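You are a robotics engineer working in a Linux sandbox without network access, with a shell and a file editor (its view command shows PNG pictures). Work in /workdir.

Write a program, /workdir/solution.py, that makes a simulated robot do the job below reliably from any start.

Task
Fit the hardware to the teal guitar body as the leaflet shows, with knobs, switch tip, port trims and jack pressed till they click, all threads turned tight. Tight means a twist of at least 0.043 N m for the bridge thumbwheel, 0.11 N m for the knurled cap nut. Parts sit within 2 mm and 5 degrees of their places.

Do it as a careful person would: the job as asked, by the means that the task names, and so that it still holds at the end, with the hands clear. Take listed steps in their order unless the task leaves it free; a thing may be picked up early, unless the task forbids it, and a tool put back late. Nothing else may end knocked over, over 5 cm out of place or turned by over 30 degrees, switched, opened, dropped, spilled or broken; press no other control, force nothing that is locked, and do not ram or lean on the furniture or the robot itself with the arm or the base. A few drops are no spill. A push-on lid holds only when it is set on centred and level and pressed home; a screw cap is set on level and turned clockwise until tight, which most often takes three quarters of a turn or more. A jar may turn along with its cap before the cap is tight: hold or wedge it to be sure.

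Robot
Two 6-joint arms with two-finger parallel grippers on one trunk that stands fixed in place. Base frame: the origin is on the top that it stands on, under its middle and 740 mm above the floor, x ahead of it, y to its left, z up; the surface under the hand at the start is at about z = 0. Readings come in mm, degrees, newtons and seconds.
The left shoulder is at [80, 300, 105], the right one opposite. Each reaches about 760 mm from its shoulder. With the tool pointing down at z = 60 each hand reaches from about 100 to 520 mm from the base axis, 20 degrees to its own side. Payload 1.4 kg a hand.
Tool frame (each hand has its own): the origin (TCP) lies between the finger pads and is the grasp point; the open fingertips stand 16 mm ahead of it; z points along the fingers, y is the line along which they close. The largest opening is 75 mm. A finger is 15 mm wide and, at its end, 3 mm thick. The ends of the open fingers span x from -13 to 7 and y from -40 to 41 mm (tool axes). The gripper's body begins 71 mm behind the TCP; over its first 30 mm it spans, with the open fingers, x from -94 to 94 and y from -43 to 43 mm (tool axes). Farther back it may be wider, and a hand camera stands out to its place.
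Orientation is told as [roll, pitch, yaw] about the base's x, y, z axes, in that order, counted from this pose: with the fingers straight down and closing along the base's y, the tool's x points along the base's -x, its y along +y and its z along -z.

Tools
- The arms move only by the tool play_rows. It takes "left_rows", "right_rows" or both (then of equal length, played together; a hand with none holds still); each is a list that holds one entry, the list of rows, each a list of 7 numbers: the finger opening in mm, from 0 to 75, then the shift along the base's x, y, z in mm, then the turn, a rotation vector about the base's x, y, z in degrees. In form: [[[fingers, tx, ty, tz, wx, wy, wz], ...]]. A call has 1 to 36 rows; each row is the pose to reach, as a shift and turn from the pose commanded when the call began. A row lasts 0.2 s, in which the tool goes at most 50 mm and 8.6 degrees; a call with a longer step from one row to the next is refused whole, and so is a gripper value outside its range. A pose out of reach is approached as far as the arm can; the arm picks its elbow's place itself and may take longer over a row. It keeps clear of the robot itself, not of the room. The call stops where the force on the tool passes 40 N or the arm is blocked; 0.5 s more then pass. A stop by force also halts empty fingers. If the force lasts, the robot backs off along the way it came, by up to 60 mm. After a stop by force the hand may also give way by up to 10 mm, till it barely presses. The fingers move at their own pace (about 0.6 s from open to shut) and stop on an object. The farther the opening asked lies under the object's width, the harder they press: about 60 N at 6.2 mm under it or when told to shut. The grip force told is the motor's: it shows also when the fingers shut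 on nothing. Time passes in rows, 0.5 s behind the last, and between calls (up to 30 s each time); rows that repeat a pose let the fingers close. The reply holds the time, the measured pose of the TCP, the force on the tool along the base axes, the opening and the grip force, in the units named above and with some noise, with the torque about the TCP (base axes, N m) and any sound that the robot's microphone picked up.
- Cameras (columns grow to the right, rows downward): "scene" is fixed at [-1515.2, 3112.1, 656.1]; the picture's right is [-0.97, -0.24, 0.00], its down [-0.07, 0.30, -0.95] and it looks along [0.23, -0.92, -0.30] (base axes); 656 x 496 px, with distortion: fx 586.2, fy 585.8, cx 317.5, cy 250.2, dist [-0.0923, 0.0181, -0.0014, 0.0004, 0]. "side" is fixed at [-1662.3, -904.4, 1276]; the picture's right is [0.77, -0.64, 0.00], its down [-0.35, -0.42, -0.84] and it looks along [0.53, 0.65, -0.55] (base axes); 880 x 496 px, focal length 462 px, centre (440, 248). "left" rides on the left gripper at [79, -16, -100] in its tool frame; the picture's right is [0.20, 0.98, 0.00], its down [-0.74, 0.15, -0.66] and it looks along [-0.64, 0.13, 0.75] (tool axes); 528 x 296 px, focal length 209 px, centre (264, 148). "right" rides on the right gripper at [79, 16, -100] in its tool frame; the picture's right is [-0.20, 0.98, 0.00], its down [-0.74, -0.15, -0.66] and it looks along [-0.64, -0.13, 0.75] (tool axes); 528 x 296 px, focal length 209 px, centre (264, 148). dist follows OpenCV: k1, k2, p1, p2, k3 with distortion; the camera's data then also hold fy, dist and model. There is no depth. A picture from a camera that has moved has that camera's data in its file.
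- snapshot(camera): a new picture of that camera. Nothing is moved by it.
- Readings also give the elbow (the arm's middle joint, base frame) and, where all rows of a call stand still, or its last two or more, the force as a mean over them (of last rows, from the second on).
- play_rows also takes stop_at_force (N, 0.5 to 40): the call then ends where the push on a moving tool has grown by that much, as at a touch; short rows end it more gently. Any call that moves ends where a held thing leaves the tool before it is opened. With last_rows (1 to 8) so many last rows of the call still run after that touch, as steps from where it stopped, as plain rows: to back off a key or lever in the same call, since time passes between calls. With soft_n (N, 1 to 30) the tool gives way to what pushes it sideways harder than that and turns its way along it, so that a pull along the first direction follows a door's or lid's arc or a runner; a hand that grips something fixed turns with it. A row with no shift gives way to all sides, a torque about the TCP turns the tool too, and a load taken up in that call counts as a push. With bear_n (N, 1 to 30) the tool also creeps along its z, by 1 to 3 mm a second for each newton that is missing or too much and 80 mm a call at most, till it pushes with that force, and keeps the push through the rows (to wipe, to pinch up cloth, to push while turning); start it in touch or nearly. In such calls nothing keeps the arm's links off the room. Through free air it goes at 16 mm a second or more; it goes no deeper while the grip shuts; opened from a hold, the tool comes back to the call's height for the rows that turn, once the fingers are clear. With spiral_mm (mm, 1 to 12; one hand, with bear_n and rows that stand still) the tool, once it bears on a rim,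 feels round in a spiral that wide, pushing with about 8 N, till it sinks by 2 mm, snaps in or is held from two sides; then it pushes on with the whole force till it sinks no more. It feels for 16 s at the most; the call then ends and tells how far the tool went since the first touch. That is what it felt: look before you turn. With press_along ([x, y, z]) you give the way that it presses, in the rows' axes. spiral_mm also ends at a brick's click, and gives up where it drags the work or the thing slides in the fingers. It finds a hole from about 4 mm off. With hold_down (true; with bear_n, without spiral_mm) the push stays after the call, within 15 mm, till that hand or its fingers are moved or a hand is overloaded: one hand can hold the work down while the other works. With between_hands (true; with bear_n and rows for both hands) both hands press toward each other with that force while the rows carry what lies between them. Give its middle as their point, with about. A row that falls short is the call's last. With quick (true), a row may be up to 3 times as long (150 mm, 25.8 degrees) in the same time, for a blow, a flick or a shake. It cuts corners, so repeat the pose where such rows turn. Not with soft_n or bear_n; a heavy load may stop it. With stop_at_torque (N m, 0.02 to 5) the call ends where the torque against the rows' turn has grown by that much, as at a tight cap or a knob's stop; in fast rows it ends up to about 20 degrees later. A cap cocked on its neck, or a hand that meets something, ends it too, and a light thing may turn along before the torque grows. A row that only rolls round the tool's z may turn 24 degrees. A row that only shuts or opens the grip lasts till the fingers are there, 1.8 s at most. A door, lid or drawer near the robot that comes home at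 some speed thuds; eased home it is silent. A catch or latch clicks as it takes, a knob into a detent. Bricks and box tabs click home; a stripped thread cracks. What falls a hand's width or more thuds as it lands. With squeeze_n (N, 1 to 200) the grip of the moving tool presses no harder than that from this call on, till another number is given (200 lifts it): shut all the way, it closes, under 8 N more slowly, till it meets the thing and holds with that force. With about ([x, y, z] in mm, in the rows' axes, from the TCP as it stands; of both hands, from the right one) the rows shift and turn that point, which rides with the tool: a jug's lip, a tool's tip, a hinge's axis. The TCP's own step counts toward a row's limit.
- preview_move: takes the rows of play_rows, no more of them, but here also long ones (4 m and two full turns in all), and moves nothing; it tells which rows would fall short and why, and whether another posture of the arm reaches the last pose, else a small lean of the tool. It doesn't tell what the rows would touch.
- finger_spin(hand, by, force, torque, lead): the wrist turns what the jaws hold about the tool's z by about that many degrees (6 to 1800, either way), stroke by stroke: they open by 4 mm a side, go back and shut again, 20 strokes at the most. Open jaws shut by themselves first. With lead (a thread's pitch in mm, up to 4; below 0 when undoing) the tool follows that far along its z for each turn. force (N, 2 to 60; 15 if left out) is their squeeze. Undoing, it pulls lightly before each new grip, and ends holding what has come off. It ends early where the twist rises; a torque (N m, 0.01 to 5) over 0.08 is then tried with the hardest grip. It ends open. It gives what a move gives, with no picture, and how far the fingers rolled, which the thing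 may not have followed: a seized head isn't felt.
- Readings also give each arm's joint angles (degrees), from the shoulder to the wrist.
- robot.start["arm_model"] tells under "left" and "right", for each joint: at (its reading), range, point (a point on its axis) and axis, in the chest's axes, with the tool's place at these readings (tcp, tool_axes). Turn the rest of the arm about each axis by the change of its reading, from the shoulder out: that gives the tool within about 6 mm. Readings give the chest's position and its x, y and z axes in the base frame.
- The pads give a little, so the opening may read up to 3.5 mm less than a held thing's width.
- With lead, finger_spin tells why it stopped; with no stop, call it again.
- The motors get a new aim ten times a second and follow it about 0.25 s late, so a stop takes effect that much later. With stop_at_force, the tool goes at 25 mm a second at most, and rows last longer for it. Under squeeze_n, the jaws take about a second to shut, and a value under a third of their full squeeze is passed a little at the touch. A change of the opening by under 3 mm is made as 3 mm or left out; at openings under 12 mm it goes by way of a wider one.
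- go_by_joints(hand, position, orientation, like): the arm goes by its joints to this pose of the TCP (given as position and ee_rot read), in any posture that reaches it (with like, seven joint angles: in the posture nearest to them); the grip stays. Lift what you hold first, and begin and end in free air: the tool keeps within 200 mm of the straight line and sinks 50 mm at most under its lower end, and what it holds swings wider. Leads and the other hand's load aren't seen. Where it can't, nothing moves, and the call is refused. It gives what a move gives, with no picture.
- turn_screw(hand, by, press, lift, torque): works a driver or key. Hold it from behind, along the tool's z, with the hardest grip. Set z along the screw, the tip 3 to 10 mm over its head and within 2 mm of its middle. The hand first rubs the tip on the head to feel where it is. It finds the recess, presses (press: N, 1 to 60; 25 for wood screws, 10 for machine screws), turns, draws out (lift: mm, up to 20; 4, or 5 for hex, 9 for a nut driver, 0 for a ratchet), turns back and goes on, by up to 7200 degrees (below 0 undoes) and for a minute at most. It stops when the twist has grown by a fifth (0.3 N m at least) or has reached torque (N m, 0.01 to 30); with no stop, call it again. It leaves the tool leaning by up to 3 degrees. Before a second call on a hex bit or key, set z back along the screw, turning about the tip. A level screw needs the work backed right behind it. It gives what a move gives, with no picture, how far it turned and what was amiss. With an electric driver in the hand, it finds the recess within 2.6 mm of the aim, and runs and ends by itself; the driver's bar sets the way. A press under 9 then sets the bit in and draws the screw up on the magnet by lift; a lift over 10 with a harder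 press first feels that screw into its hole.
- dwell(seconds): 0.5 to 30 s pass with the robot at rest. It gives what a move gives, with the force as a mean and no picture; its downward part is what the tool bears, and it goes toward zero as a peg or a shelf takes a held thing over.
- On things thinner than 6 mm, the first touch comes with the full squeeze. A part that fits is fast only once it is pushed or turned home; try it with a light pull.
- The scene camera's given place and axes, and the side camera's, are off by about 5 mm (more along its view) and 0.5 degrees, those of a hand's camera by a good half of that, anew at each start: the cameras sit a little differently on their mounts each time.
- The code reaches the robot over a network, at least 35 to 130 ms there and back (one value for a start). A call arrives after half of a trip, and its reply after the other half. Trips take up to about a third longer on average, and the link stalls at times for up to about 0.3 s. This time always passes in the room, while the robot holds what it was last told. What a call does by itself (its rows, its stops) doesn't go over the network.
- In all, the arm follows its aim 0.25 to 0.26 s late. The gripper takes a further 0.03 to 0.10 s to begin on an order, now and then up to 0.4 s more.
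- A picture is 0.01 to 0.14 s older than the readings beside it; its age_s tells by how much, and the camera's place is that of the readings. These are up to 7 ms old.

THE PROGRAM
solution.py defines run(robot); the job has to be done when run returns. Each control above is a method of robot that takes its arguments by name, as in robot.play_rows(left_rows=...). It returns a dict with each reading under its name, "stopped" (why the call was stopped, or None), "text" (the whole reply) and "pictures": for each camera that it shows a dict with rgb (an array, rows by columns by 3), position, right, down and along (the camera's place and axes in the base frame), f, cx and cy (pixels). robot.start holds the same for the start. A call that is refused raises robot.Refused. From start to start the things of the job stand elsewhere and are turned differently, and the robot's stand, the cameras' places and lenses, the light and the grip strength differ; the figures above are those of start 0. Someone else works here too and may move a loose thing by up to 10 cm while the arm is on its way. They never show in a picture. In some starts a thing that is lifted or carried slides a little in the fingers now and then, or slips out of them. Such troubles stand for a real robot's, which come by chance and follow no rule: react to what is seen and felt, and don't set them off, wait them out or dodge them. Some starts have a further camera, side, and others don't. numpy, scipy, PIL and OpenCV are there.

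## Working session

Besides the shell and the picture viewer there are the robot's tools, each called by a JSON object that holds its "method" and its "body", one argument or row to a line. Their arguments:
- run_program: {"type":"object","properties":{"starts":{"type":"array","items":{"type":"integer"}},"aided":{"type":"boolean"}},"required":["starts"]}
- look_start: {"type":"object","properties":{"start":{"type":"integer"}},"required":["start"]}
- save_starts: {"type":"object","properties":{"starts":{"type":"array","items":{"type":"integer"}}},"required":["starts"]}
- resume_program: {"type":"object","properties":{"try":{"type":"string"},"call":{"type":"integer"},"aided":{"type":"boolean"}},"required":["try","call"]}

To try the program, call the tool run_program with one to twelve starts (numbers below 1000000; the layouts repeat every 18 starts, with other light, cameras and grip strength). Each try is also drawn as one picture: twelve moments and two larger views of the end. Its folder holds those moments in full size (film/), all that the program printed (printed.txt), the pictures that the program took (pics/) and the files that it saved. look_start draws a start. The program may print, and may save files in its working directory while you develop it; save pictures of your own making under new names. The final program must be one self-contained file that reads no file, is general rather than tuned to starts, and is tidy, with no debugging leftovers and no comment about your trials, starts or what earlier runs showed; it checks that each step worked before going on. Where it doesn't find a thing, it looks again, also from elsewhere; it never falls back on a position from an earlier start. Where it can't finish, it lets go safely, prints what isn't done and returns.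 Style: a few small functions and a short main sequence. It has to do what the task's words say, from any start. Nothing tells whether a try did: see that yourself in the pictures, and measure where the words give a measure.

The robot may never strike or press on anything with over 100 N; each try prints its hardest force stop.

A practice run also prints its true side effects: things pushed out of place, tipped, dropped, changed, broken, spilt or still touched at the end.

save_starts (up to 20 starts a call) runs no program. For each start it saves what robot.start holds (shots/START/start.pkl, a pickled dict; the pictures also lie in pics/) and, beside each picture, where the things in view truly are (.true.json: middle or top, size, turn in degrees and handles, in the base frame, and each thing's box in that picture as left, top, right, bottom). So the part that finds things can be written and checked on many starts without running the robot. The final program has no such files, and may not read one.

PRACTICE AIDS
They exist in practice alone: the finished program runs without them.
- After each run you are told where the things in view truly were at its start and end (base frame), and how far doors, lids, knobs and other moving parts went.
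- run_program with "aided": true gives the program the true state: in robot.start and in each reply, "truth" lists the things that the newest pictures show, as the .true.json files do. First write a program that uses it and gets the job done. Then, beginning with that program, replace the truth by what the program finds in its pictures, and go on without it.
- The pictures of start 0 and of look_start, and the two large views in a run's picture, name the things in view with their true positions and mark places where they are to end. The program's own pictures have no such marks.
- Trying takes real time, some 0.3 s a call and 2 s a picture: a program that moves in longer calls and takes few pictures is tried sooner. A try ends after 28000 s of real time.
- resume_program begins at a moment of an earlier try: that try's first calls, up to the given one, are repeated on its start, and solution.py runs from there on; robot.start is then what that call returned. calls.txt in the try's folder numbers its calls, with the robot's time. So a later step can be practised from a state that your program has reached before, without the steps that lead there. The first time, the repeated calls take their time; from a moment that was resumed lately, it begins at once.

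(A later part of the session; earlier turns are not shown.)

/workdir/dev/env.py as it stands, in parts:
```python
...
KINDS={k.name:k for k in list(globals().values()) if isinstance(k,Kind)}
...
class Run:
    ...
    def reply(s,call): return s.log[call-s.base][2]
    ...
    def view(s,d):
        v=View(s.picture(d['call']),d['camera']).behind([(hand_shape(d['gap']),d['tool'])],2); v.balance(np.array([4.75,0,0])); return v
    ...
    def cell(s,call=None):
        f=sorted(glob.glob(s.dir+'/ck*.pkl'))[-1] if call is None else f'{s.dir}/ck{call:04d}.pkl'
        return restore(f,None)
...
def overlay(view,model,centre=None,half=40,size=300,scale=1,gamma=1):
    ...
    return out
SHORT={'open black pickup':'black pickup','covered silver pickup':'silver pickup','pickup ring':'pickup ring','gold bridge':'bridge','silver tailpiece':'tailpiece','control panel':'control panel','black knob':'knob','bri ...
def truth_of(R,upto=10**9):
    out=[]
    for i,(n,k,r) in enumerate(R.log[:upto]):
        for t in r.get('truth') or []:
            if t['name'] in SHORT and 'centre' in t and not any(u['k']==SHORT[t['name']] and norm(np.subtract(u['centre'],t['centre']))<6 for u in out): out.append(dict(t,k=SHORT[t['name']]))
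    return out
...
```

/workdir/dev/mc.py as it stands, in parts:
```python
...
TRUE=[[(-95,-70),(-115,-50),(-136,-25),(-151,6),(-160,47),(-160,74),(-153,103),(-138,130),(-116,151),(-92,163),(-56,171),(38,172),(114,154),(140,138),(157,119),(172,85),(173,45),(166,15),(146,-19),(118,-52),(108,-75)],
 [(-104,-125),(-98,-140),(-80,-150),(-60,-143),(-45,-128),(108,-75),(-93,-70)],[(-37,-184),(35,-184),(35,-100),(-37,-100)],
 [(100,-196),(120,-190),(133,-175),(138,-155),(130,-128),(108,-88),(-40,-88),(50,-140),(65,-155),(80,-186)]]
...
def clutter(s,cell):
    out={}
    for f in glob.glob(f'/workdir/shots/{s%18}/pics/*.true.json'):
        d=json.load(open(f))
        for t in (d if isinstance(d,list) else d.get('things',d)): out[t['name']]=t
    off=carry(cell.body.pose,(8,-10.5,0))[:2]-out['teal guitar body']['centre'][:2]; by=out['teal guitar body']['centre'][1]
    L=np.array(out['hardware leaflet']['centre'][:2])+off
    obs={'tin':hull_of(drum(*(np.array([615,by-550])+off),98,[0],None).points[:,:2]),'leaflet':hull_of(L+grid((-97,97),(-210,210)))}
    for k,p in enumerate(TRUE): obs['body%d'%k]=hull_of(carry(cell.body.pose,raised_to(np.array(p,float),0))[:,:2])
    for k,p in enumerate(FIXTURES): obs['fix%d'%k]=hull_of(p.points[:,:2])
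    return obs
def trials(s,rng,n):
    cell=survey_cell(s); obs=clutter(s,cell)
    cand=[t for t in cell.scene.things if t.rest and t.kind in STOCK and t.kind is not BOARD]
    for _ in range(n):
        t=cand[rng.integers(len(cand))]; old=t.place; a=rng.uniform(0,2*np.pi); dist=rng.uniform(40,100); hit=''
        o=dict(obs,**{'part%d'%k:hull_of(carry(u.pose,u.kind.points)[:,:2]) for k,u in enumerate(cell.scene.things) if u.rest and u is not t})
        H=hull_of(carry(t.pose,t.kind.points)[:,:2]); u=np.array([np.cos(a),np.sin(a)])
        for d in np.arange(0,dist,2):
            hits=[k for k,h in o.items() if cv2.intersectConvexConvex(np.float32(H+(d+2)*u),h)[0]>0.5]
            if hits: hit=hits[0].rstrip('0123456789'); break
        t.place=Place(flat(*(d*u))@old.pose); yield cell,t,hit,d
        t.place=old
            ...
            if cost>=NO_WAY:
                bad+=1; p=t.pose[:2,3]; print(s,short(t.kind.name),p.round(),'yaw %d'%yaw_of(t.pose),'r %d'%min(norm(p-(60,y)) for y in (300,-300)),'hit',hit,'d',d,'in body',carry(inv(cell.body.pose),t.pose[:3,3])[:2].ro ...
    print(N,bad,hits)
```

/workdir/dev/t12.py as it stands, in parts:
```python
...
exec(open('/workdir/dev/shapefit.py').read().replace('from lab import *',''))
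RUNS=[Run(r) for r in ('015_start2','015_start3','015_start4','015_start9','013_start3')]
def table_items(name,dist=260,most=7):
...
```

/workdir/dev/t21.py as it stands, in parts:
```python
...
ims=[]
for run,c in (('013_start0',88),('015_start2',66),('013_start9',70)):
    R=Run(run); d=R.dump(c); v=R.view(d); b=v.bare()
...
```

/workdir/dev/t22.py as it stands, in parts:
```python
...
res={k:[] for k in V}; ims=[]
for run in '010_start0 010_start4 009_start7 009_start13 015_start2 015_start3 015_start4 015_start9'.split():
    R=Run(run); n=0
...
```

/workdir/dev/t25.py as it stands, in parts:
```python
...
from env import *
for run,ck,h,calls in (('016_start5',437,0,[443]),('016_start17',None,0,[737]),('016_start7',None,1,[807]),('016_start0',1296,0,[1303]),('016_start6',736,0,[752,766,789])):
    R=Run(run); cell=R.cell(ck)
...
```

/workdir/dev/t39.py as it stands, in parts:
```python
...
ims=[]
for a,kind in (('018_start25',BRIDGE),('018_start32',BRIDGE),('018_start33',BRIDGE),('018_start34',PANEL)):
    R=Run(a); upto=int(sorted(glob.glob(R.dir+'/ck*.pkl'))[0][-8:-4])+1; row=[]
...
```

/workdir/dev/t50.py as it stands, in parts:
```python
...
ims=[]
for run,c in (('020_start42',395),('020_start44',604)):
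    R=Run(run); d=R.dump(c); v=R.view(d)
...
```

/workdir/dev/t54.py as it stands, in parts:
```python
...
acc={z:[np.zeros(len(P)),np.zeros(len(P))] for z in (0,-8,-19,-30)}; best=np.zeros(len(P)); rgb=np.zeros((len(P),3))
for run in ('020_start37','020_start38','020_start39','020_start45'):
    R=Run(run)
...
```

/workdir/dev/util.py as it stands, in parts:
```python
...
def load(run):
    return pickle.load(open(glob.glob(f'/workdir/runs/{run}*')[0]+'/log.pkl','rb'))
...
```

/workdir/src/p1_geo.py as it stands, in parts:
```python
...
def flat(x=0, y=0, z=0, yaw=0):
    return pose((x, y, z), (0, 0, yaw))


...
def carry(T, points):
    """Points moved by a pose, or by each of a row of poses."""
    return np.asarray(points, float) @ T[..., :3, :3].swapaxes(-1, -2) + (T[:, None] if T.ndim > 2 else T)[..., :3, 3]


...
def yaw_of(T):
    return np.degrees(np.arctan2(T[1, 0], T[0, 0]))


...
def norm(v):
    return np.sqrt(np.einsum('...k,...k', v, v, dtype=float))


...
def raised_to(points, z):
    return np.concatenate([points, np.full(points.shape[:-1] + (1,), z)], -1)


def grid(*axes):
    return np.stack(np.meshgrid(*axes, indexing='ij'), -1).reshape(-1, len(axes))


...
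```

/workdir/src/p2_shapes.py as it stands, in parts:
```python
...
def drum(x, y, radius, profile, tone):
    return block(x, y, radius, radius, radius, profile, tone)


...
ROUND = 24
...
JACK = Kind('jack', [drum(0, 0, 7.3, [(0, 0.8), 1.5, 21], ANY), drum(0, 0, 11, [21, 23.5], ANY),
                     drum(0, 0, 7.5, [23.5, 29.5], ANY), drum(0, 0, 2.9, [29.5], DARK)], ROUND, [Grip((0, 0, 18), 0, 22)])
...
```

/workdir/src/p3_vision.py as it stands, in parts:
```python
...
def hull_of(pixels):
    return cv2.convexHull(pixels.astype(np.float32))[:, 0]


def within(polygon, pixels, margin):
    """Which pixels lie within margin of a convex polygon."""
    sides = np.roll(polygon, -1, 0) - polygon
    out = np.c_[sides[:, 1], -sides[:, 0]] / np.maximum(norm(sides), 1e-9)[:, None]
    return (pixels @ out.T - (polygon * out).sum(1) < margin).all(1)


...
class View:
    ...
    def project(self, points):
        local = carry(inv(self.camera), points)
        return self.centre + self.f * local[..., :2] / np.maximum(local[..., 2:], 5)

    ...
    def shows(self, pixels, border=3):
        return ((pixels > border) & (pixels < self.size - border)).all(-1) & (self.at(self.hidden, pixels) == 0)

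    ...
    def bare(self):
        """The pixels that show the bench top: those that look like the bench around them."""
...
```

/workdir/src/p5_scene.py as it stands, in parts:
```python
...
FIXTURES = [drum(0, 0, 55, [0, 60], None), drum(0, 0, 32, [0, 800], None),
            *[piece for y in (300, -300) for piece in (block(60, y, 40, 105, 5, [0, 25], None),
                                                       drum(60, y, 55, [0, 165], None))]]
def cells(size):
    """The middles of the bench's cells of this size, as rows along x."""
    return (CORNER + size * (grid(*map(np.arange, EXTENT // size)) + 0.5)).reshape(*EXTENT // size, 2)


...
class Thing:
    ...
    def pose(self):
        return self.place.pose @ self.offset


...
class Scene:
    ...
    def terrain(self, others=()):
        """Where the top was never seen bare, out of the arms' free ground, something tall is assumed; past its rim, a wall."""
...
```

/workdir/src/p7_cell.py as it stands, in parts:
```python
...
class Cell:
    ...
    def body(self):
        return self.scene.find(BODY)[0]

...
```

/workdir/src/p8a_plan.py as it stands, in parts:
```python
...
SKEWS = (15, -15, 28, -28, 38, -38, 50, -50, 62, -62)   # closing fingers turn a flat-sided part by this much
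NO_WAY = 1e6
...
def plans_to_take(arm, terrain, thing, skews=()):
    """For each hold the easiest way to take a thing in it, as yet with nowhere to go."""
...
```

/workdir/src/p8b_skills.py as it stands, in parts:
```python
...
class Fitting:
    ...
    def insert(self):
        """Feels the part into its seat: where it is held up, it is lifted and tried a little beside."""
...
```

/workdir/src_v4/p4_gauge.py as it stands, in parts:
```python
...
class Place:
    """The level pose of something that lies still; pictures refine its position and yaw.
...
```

```bash
cd /workdir; python3 - <<'EOF'
s=open('/workdir/dev/mc.py').read()
i=s.index("    out={}\n    for f in glob"); j=s.index("    obs={'tin'")
s=s[:i]+"""    out=json.load(open('/workdir/tmp/clutter.json')); out=out.get(str(s%18)) or {'teal guitar body':[[358,round(cell.body.pose[1,3],-2)]],'hardware leaflet':[[644,round(cell.body.pose[1,3],-2)]]}
    off=carry(cell.body.pose,(8,-10.5,0))[:2]-out['teal guitar body'][0][:2]; by=out['teal guitar body'][0][1]
    L=np.array(out['hardware leaflet'][0][:2])+off
"""+s[j:]
open('/workdir/dev/mc.py','w').write(s)
EOF
(OMP_NUM_THREADS=1 python3 dev/mc.py 1 40 37 38 39 40 41 42 > tmp/mc1.txt 2>&1 &) ; time OMP_NUM_THREADS=1 timeout 550 python3 dev/mc.py 2 40 43 44 45 47 50 53 > tmp/mc2.txt 2>&1; sleep 8; cat tmp/mc1.txt tmp/mc2.txt
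```

```text
38 tail [398. 196.] yaw 90 r 353 hit body d 80.0 in body [ 42. 181.]
39 knob [458. -26.] yaw 7 r 482 hit part d 44.0 in body [ 96. 265.]
39 knob [562. -16.] yaw 7 r 577 hit  d 72.0 in body [201. 276.]
39 brg [ 319. -112.] yaw 89 r 320 hit body d 26.0 in body [-41. 179.]
39 ring [ 645. -547.] yaw 104 r 635 hit  d 96.0 in body [ 287. -255.]
40 jack [ 389. -285.] yaw 176 r 329 hit part d 46.0 in body [  41. -496.]
40 LT [622. 681.] yaw 0 r 678 hit  d 96.0 in body [271. 471.]
41 blk [620. -48.] yaw 41 r 614 hit leaflet d 80.0 in body [ 281. -259.]
41 jack [ 502. -344.] yaw 105 r 443 hit tin d 66.0 in body [ 164. -556.]
41 jack [ 393. -286.] yaw 105 r 333 hit part d 62.0 in body [  55. -499.]
41 jack [ 493. -323.] yaw 105 r 433 hit  d 56.0 in body [ 155. -535.]
42 knob [ 85. 432.] yaw 0 r 134 hit  d 44.0 in body [-262.  122.]
42 st [648. 533.] yaw 0 r 632 hit  d 84.0 in body [300. 228.]
42 pnl [563. 841.] yaw 78 r 738 hit  d 44.0 in body [211. 536.]
42 jack [493. -17.] yaw -12 r 517 hit part d 46.0 in body [ 152. -323.]
42 pnl [495. 864.] yaw 78 r 712 hit  d 90.0 in body [143. 558.]
42 pnl [621. 759.] yaw 78 r 725 hit  d 76.0 in body [271. 455.]
240 17 {'': 184, 'body': 17, 'fix': 7, 'part': 28, 'leaflet': 3, 'tin': 1}
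43 blk [426.  92.] yaw 88 r 421 hit  d 78.0 in body [  81. -217.]
43 tail [615. 645.] yaw 29 r 653 hit  d 88.0 in body [268. 337.]
43 st [475. 797.] yaw 0 r 647 hit  d 58.0 in body [128. 488.]
44 jack [ 565. -722.] yaw -31 r 658 hit  d 64.0 in body [ 206. -434.]
44 jack [ 587. -670.] yaw -31 r 643 hit  d 40.0 in body [ 228. -381.]
44 jack [ 567. -736.] yaw -31 r 668 hit tin d 78.0 in body [ 208. -448.]
45 st [591. 323.] yaw 0 r 531 hit leaflet d 96.0 in body [242. 216.]
45 jack [ 412. -282.] yaw 74 r 351 hit part d 30.0 in body [  66. -390.]
45 knob [113. 262.] yaw -2 r 65 hit fix d 58.0 in body [-236.  152.]
47 knob [  42. -160.] yaw 0 r 140 hit  d 94.0 in body [-313.  127.]
47 ring [ 434. -896.] yaw 138 r 703 hit  d 82.0 in body [  79. -608.]
47 slv [ 432. -507.] yaw 99 r 425 hit body d 76.0 in body [  77. -219.]
50 knob [110. 254.] yaw 0 r 67 hit fix d 44.0 in body [-229.  146.]
50 tail [385. 289.] yaw 90 r 325 hit body d 60.0 in body [ 46. 182.]
50 tail [298. 288.] yaw 90 r 238 hit body d 44.0 in body [-41. 181.]
53 knob [183. 202.] yaw 0 r 157 hit body d 72.0 in body [-166.   92.]
53 knob [111. 258.] yaw 0 r 65 hit fix d 34.0 in body [-239.  148.]
53 knob [220. 262.] yaw 0 r 164 hit body d 74.0 in body [-130.  152.]
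53 jack [ 493. -313.] yaw -89 r 433 hit  d 52.0 in body [ 148. -421.]
240 19 {'part': 50, '': 164, 'body': 12, 'fix': 8, 'leaflet': 5, 'tin': 1}
real	1m18.625s
user	1m15.471s
sys	0m1.975s
```

```bash
cd /workdir; cat > dev/t55.py <<'EOF'
import sys; sys.path.insert(0,'/workdir/dev')
from env import *
import json
from mc import TRUE
CL=json.load(open('/workdir/tmp/clutter.json'))
moves=[('013_start0',107,'black',(130,-490)),('013_start3',127,'ring',(255,-571)),('015_start2',96,'black',(341,-300)),('016_start17',80,'black',(368,-510)),('016_start3',169,'silver pickup',(293,-523)),('018_start24',121,'silver pickup',(154,-136)),('018_start24',1098,'knob',(249,507)),('018_start29',226,'ring',(420,-845)),('018_start30',218,'ring',(134,-789)),('018_start32',330,'panel',(279,403)),('020_start37',130,'silver pickup',(299,-408)),('020_start38',1024,'knob',(459,231)),('020_start40',829,'bridge',(251,559)),('020_start41',1421,'small',(347,760)),('020_start43',116,'silver pickup',(667,-105)),('020_start43',1157,'knob',(369,715)),('020_start44',1514,'jack',(570,-733)),('020_start47',132,'silver pickup',(421,-528)),('020_start53',1242,'large',(314,628))]
def box(t):
    k=KINDS[SHORT[t['name']]]
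    if k.turns==ROUND: return hull_of(drum(*t['centre'][:2],15 if k is JACK else k.radius,[0],None).points[:,:2])
    return hull_of(carry(flat(*t['centre'][:2],0,t['yaw']),raised_to(grid((-.5,.5),(-.5,.5))*t['size'][:2],0))[:,:2])
def gap(A,B):
    dense=lambda H:np.vstack([np.linspace(a,b,20) for a,b in zip(H,np.roll(H,-1,0))])
    return min(-cv2.pointPolygonTest(B,tuple(map(float,p)),True) for p in dense(A))
for run,call,name,to in moves:
    R=Run(run); s=int(run.split('start')[1])%18
    ts=[t for i in range(call,min(call+8,len(R.log))) for t in R.reply(i).get('truth') or [] if 'centre' in t]
    me=[t for t in ts if name in t['name'] and norm(np.subtract(t['centre'][:2],to))<25][-1]; H=box(me)
    near_=[]
    for t in ts:
        if t['name'] in SHORT and t['name']!='teal guitar body' and t['centre'][2]<20 and not (t['name']==me['name'] and norm(np.subtract(t['centre'],me['centre']))<60): near_.append((round(gap(H,box(t))),t['name']))
    by=[t for t in truth_of(R,150) if t['k']=='guitar body'][0]['centre'][1]
    B=flat(350,by+10.5)
    near_+=[(round(min(gap(H,hull_of(carry(B,raised_to(np.array(p,float),0))[:,:2])) for p in TRUE)),'body'),(round(gap(H,hull_of(drum(615,by-551,98,[0],None).points[:,:2]))),'tin')]
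    near_+=[(round(min(gap(H,hull_of(p.points[:,:2])) for p in FIXTURES)),'robot')]
    print(run,name,me['centre'],sorted(set(near_))[:2])
EOF
python3 dev/t55.py
```

```text
013_start0 black [130.0, -490.0, 12.0] [(51, 'peg board'), (73, 'robot')]Traceback (most recent call last):
  File "/workdir/dev/t55.py", line 21, in <module>
    by=[t for t in truth_of(R,150) if t['k']=='guitar body'][0]['centre'][1]
       ~~~~~~~~~~~~~~~~~~~~~~~~~~~~~~~~~~~~~~~~~~~~~~~~~~~~~^^^
IndexError: list index out of range
```

```bash
cd /workdir; sed -i "s/    by=\[t for t in truth_of(R,150).*/    by=CL.get(str(s),{'teal guitar body':[[0,{3:1,16:101}.get(s,0)]]})['teal guitar body'][0][1]/" dev/t55.py; python3 dev/t55.py
```

```text
013_start0 black [130.0, -490.0, 12.0] [(51, 'peg board'), (73, 'robot')]
013_start3 ring [255.0, -573.0, 4.0] [(49, 'jack socket'), (181, 'robot')]
015_start2 black [341.0, -300.0, 12.0] [(17, 'peg board'), (90, 'body')]
016_start17 black [368.0, -510.0, 12.0] [(123, 'jack socket'), (123, 'tin')]
016_start3 silver pickup [293.0, -523.0, 12.0] [(29, 'pickup ring'), (95, 'jack socket')]
018_start24 silver pickup [154.0, -137.0, 12.0] [(27, 'pickup ring'), (42, 'robot')]
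018_start24 knob [249.0, 507.0, 9.0] [(24, 'body'), (107, 'black knob')]
018_start29 ring [420.0, -845.0, 4.0] [(49, 'tin'), (313, 'body')]
018_start30 ring [134.0, -789.0, 4.0] [(109, 'peg board'), (208, 'pickup ring')]
018_start32 panel [279.0, 403.0, 18.0] [(56, 'large port trim'), (58, 'silver tailpiece')]
020_start37 silver pickup [299.0, -408.0, 12.0] [(38, 'peg board'), (99, 'body')]
020_start38 knob [459.0, 231.0, 52.0] [(53, 'body'), (180, 'large port trim')]
020_start40 bridge [251.0, 559.0, 6.0] [(62, 'small port trim'), (106, 'black knob')]
020_start41 small [347.0, 760.0, 8.0] [(361, 'body'), (419, 'robot')]
020_start43 silver pickup [667.0, -105.0, 12.0] [(22, 'tin'), (130, 'peg board')]
020_start43 knob [371.0, 719.0, 51.0] [(226, 'body'), (407, 'robot')]
020_start44 jack [570.0, -733.0, 10.0] [(13, 'tin'), (67, 'peg board')]
020_start47 silver pickup [421.0, -528.0, 12.0] [(21, 'body'), (38, 'jack socket')]
020_start53 large [314.0, 628.0, 8.0] [(165, 'small port trim'), (292, 'robot')]
```

```bash
cd /workdir; python3 - <<'EOF'
s=open('/workdir/dev/mc.py').read()
s=s.replace("""    for _ in range(n):
        t=cand""","""    while n:
        t=cand""")
s=s.replace("""        t.place=Place(flat(*(d*u))@old.pose); yield""","""        G=hull_of(((H+d*u)[:,None]+drum(0,0,12,[0],None).points[:,:2]).reshape(-1,2))
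        if hit or any(cv2.intersectConvexConvex(G,h)[0]>0.5 for h in o.values()): continue
        n-=1
        t.place=Place(flat(*(d*u))@old.pose); yield""")
s=s.replace("""                bad+=1; p=t.pose[:2,3]; print(s,""","""                old=cell.scene.bare.copy(); cell.scene.bare|=(norm(cells(10)-t.pose[:2,3])<130)&(cells(10)[...,0]<740)&np.all([~within(h,cells(10).reshape(-1,2),8).reshape(old.shape) for h in list(clutter(s,cell).values())[:2]],0)
                c2=min(p.cost for arm in cell.arms for p in plans_to_take(arm,cell.terrain(arm),t,SKEWS*(t.rest.turns==2))); cell.scene.bare=old
                bad+=1; p=t.pose[:2,3]; print('still' if c2>=NO_WAY else 'fixed',s,""")
open('/workdir/dev/mc.py','w').write(s)
EOF
(OMP_NUM_THREADS=1 python3 dev/mc.py 1 70 37 38 39 40 41 42 > tmp/mc1.txt 2>&1 &) ; time OMP_NUM_THREADS=1 timeout 550 python3 dev/mc.py 2 70 43 44 45 47 50 53 > tmp/mc2.txt 2>&1; sleep 12; sort tmp/mc1.txt tmp/mc2.txt
```

```text
420 12 {'': 420}
420 16 {'': 420}
still 40 jack [ 457. -220.] yaw 176 r 404 hit  d 56.0 in body [ 108. -431.]
still 41 blk [ 730. -114.] yaw 41 r 695 hit  d 96.0 in body [ 391. -324.]
still 41 blk [601. -65.] yaw 41 r 589 hit  d 70.0 in body [ 262. -276.]
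still 42 jack [559.  61.] yaw -12 r 553 hit  d 74.0 in body [ 217. -244.]
still 42 jack [593. -11.] yaw -12 r 605 hit  d 54.0 in body [ 251. -316.]
still 42 knob [433. 860.] yaw 4 r 673 hit  d 86.0 in body [ 82. 554.]
still 42 pnl [557. 846.] yaw 78 r 738 hit  d 48.0 in body [206. 541.]
still 42 pnl [595. 861.] yaw 78 r 775 hit  d 74.0 in body [244. 556.]
still 42 pnl [603. 879.] yaw 78 r 794 hit  d 94.0 in body [251. 574.]
still 42 pnl [640. 814.] yaw 78 r 775 hit  d 86.0 in body [289. 510.]
still 42 st [600. 546.] yaw 0 r 592 hit  d 44.0 in body [252. 241.]
still 42 st [672. 560.] yaw 0 r 665 hit  d 92.0 in body [324. 256.]
still 43 slv [ 669. -110.] yaw 110 r 637 hit  d 76.0 in body [ 324. -418.]
still 43 st [475. 797.] yaw 0 r 647 hit  d 58.0 in body [128. 488.]
still 43 st [624. 780.] yaw 0 r 740 hit  d 94.0 in body [277. 471.]
still 43 tail [615. 645.] yaw 29 r 653 hit  d 88.0 in body [268. 337.]
still 44 jack [ 587. -718.] yaw -31 r 673 hit  d 70.0 in body [ 228. -430.]
still 47 knob [  38. -154.] yaw 0 r 147 hit  d 94.0 in body [-318.  134.]
still 47 knob [615. -71.] yaw 1 r 600 hit  d 96.0 in body [260. 216.]
still 47 ring [ 428. -862.] yaw 138 r 671 hit  d 48.0 in body [  72. -575.]
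still 47 st [61.  7.] yaw -2 r 292 hit  d 50.0 in body [-295.  295.]
still 50 jack [ 564. -263.] yaw -94 r 505 hit  d 66.0 in body [ 227. -369.]
still 50 jack [ 568. -242.] yaw -94 r 511 hit  d 48.0 in body [ 231. -349.]
still 50 jack [ 582. -271.] yaw -94 r 523 hit  d 80.0 in body [ 245. -377.]
still 50 jack [ 588. -238.] yaw -94 r 531 hit  d 56.0 in body [ 251. -344.]
still 50 jack [ 602. -170.] yaw -94 r 557 hit  d 62.0 in body [ 265. -277.]
still 50 jack [ 605. -198.] yaw -94 r 554 hit  d 58.0 in body [ 268. -305.]
still 50 jack [ 610. -212.] yaw -94 r 556 hit  d 64.0 in body [ 273. -318.]
real	2m4.834s
user	2m2.586s
sys	0m0.897s
```

```bash
cd /workdir; python3 dev/slips.py 013 014 015 016 017 018 019 020 2>&1 | cut -c1-210; for r in runs/020_*; do echo -n "$(grep -c ' SLIP ' $r/log.txt) "; done
```

```text
/015_start4 456 cap nut stopped in row 17  calls after grasp 125 time 243.9 grasp at [ 318. -185.   46.] tool [394. 324.  76.] gap 0.0 None
      [([394.0, 312.0, 56.0], 0), ([312.0, 311.0, 92.0], 1), ([310.0, 311.0, 70.0], 2)]
/015_start4 648 thumbwheel stopped in row 17  calls after grasp 72 time 130.5 grasp at [ 243. -196.   45.] tool [383. 250.  62.] gap 0.0 None
      [([389.0, 257.0, 43.0], 0), ([315.0, 256.0, 89.0], 0), ([315.0, 258.0, 65.0], 0)]
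/015_start4 733 bridge stopped in row 14  calls after grasp 77 time 135.2 grasp at [ 283. -190.   45.] tool [314. 251.  62.] gap 0.0 None
      [([353.0, 259.0, 93.0], 0), ([352.0, 258.0, 67.0], 1), ([352.0, 258.0, 66.0], 1)]
016_start13 1401 large port trim stopped in row 5 ( calls after grasp 1 time 1.5 grasp at [172.  -2.  27.] tool [173.  -2.  71.] gap 0.0 None
      [([170.0, -8.0, 8.0], 0)]
016_start17 300 tailpiece stopped in row 5 ( calls after grasp 1 time 1.8 grasp at [586. 570.  22.] tool [586. 569.  69.] gap 0.0 None
      [([591.0, 567.0, 6.0], 0), ([592.0, 567.0, 6.0], 0), ([591.0, 567.0, 51.0], 0)]
/016_start2 1183 jack stopped in row 16  calls after grasp 2 time 5.5 grasp at [ 251. -413.   21.] tool [ 247. -226.   64.] gap 0.0 None
      [([254.0, -227.0, 16.0], 146), ([234.0, -241.0, 10.0], 80), ([234.0, -242.0, 10.0], 80)]
/016_start5 1194 jack stopped in row 5 ( calls after grasp 1 time 1.5 grasp at [175.  43.  30.] tool [175.  46.  74.] gap 0.0 None
      [([192.0, 43.0, 10.0], 84), ([192.0, 45.0, 10.0], 80), ([192.0, 46.0, 52.0], 80)]
018_start18 263 tailpiece stopped in row 5 ( calls after grasp 1 time 1.8 grasp at [408. 134.  19.] tool [409. 133.  63.] gap 0.0 None
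      [([408.0, 128.0, 6.0], 0), ([409.0, 128.0, 6.0], 0), ([407.0, 128.0, 48.0], 0)]
018_start28 135 silver pickup stopped in row 5 ( calls after grasp 2 time 3.6 grasp at [ 320. -541.   32.] tool [ 338. -495.  111.] gap 0.0 None
      [([308.0, -521.0, 12.0], 0), ([306.0, -521.0, 54.0], 0), ([336.0, -428.0, 120.0], 10)]
018_start28 231 pickup ring stopped in row 5 ( calls after grasp 4 time 7.1 grasp at [ 578. -587.   12.] tool [ 193. -513.   17.] gap 0.0 None
      [([197.0, -545.0, 4.0], 0), ([198.0, -544.0, 4.0], 0), ([199.0, -545.0, 49.0], 0)]
018_start28 1116 jack stopped in row 8 ( calls after grasp 2 time 3.6 grasp at [ 266. -644.   24.] tool [ 379. -526.  131.] gap 0.0 thud
      [([377.0, -559.0, 14.0], 110), ([368.0, -566.0, 10.0], 80), ([368.0, -566.0, 10.0], 81)]
018_start31 300 tailpiece stopped in row 4 ( calls after grasp 1 time 1.3 grasp at [353. 223.  20.] tool [352. 223.  62.] gap 0.0 None
      [([353.0, 230.0, 6.0], 0), ([353.0, 229.0, 6.0], 0), ([353.0, 230.0, 48.0], 1)]
018_start31 310 tailpiece stopped in row 1 ( calls after grasp 2 time 2.7 grasp at [354. 223.  19.] tool [355. 222.  64.] gap 0.0 None
      [([365.0, 236.0, 6.0], 180), ([366.0, 236.0, 6.0], 180), ([365.0, 237.0, 50.0], 180)]
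018_start31 1203 jack stopped in row 5 ( calls after grasp 1 time 1.6 grasp at [ 369. -547.   21.] tool [ 368. -548.   65.] gap 0.0 None
      [([310.0, -568.0, 12.0], 99), ([296.0, -565.0, 10.0], 80), ([296.0, -565.0, 10.0], 81)]
1 3 1 3 1 0 5 4 4 2 3 0 
```

{"method": "look_start", "body": {
  "start": 0
}}

```text
time: 0.0
left_position: [396.7, 298.1, 131.7]
left_ee_rot: [-0.1, 0.3, 0.2]
left_ft_force: [-1.0, 0.5, -0.9]
left_moment: [0.0, 0.01, 0.0]
left_finger_gap: 74.9
left_grasp_force: 0.1
left_joint angles: [0.2, 24.9, 0.0, 72.6, 82.7, 89.9, 0.4]
left_elbow: [190.9, 299.0, 343.9]
right_position: [398.8, -297.6, 130.7]
right_ee_rot: [0.2, -0.2, -0.2]
right_ft_force: [0.0, -0.2, 0.4]
right_moment: [-0.01, -0.04, 0.0]
right_finger_gap: 74.9
right_grasp_force: 0.2
right_joint angles: [0.2, 24.9, 0.0, 72.7, 82.2, 89.8, 0.4]
right_elbow: [190.9, -298.9, 344.1]
chest position: [0.1, 0.0, 105.0]
chest axes: [[1.0, 0.0, 0.0], [0.0, 1.0, 0.0], [0.0, 0.0, 1.0]]
pictures: runs/021_start0/pics/000_scene.png, runs/021_start0/pics/000_right.png, runs/021_start0/pics/000_left.png, runs/021_start0/pics/000_side.png
```

```bash
cd /workdir; cat > dev/t56.py <<'EOF'
import sys; sys.path.insert(0,'/workdir/dev')
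from env import *
ims=[]
for run in ('018_start18','019_start0','019_start18'):
    try: R=Run(run)
    except Exception as e: print(run,e); continue
    c=[]
    for d in R.dumps[:80]:
        p=np.array([50,173,9.]); loc=carry(inv(d['camera']),p)
        if loc[2]>50 and abs(loc[0])/loc[2]<1.1 and abs(loc[1])/loc[2]<0.62:
            v=R.view(d)
            if v.shows(v.project(p)): c.append((norm(loc),d))
    print(run,[(round(a),d['call']) for a,d in c])
    for _,d in sorted(c,key=lambda t:t[0])[:3]:
        v=R.view(d); ims.append(overlay(v,None,(55,185,9),90,520))
    print([(n,T[:3,3].round(),round(yaw_of(T))) for n,T,_,_ in R.dumps[min(30,len(R.dumps)-1)]['things']])
ims=ims[:6]; ims+=[ims[0]*0]*(-len(ims)%3)
cv2.imwrite('/workdir/tmp/v.png',np.vstack([np.hstack(ims[k:k+3]) for k in range(0,len(ims),3)])[:,:,::-1])
EOF
python3 dev/t56.py; ls runs/019_start0 runs/018_start18
```

```text
018_start18 [(324, 15), (351, 34), (372, 42), (535, 54), (617, 56)]
[('guitar body', array([355., -90.,  38.]), 0), ('tailpiece', array([414., 128.,   0.]), 104), ('knob', array([234., 297.,   0.]), 2), ('knob', array([563., 181.,   0.]), 19), ('knob', array([ 55., 173.,   0.]), 1), ('bridge', array([240., 127.,  -0.]), 89), ('small port trim', array([304., 405.,  -0.]), -1), ('small port trim', array([645., 187.,  -0.]), 2), ('knob', array([409., 298.,  -0.]), 0), ('large port trim', array([439., 370.,  -0.]), 2), ('jack', array([ 259., -368.,    7.]), 25), ('peg board', array([ 344., -493.,    0.]), -88), ('thumbwheel', array([ 244., -496.,   20.]), -88), ('thumbwheel', array([ 284., -495.,   20.]), -88), ('cap nut', array([ 324., -494.,   20.]), -88), ('cap nut', array([ 364., -492.,   20.]), -88), ('switch tip', array([ 404., -491.,   20.]), -88), ('pickup ring', array([ 280.,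 -614.,    0.]), 174), ('pickup ring', array([ 547., -403.,    0.]), 142)]
019_start0 []
runs/018_start18:
calls.txt
ck0093.pkl
ck0134.pkl
ck0174.pkl
ck0214.pkl
ck0253.pkl
ck0322.pkl
ck0454.pkl
ck0576.pkl
ck0663.pkl
ck0755.pkl
ck0797.pkl
ck0837.pkl
ck0883.pkl
ck0930.pkl
ck0974.pkl
ck1022.pkl
ck1076.pkl
ck1174.pkl
ck1240.pkl
ck1310.pkl
ck1440.pkl
film
film.png
log.pkl
log.txt
pics
printed.txt
solution.py

runs/019_start0:
calls.txt
film
film.png
log.pkl
log.txt
pics
prev.pkl
printed.txt
solution.pyTraceback (most recent call last):
  File "/workdir/dev/t56.py", line 16, in <module>
    print([(n,T[:3,3].round(),round(yaw_of(T))) for n,T,_,_ in R.dumps[min(30,len(R.dumps)-1)]['things']])
                                                               ~~~~~~~^^^^^^^^^^^^^^^^^^^^^^^^
IndexError: list index out of range
```

View /workdir/tmp/v.png

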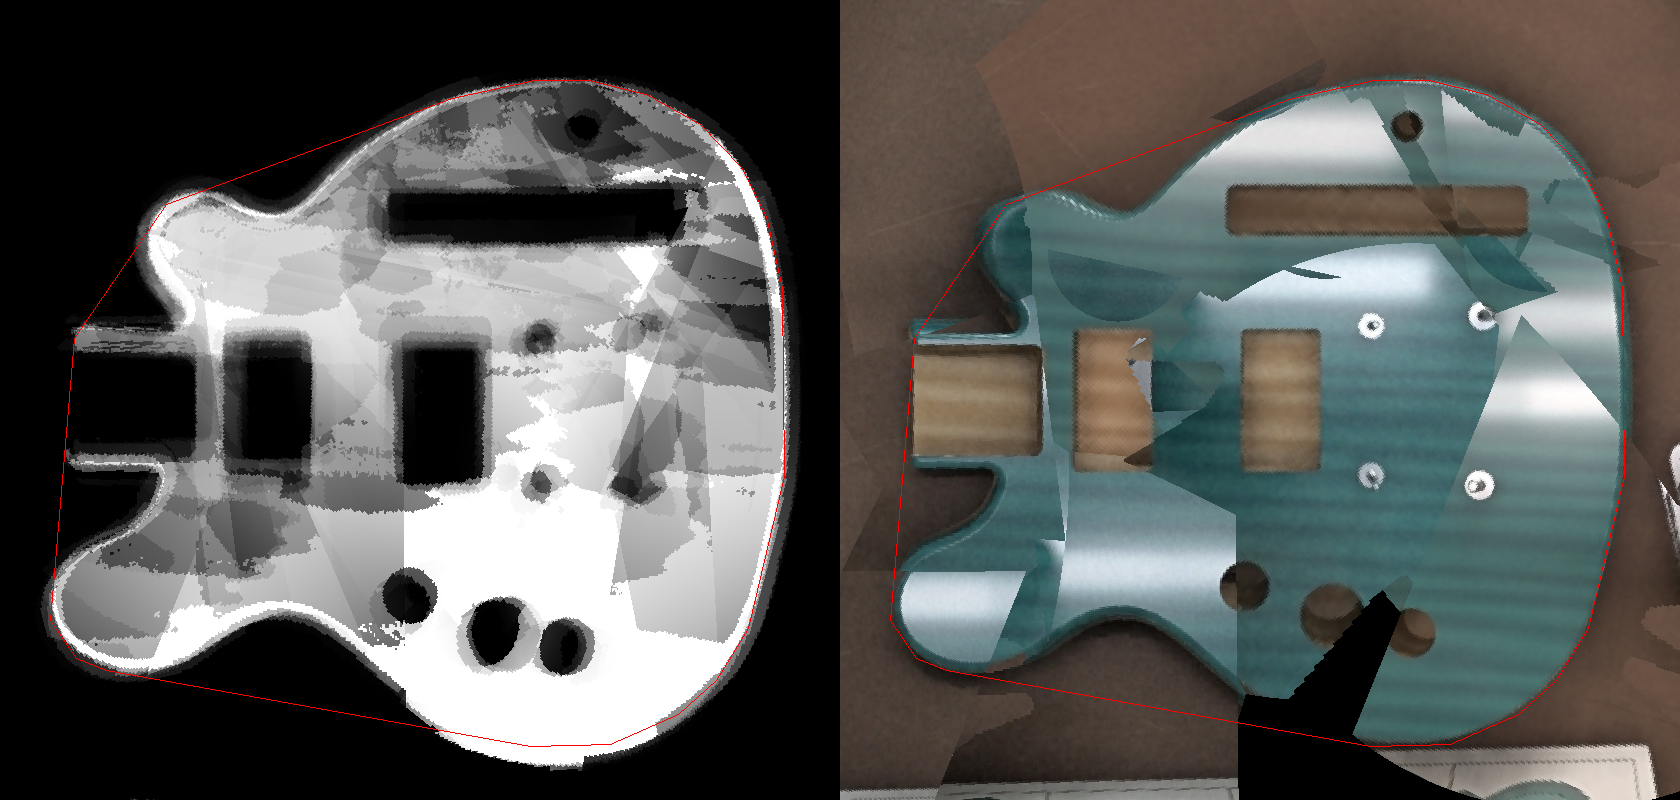

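```bash
cd /workdir; sed -i "s/for run in ('018_start18','019_start0','019_start18')/for run in ('018_start18',)/" dev/t56.py; python3 dev/t56.py >/dev/null; cat runs/019_start0/printed.txt | head -20; tail -30 runs/019_start0/solution.py
```

```text
    def __getattr__(self, name):
        def call(**k):
            r = getattr(self._robot, name)(**k)
            self._keep(name, k, r)
            return r
        return call


_run = run


def run(robot):
    import builtins
    def _print(*a):
        note('PRINT', *a); builtins.print(*a)
    globals()['print'] = _print
    try:
        robot = _STATE['robot'] = _Robot(robot)
        if _STATE['resume']:
            _STATE['base'] = RESUME_CALL
            resumed(restore(_STATE['resume'], robot))
        else:
            (globals().get('trial') or _run)(robot)
    except BaseException:
        builtins.print(_tb.format_exc()[-700:]); note(_tb.format_exc())
    finally:
        note('END real %.0f cpu %.0f' % (_time.time() - _T0, _time.process_time()))
        _pk.dump((_STATE['base'], _LOG, _DUMPS), open('log.pkl', 'wb'))
        open('log.txt', 'w').write('\n'.join(_TXT) + '\n')
```

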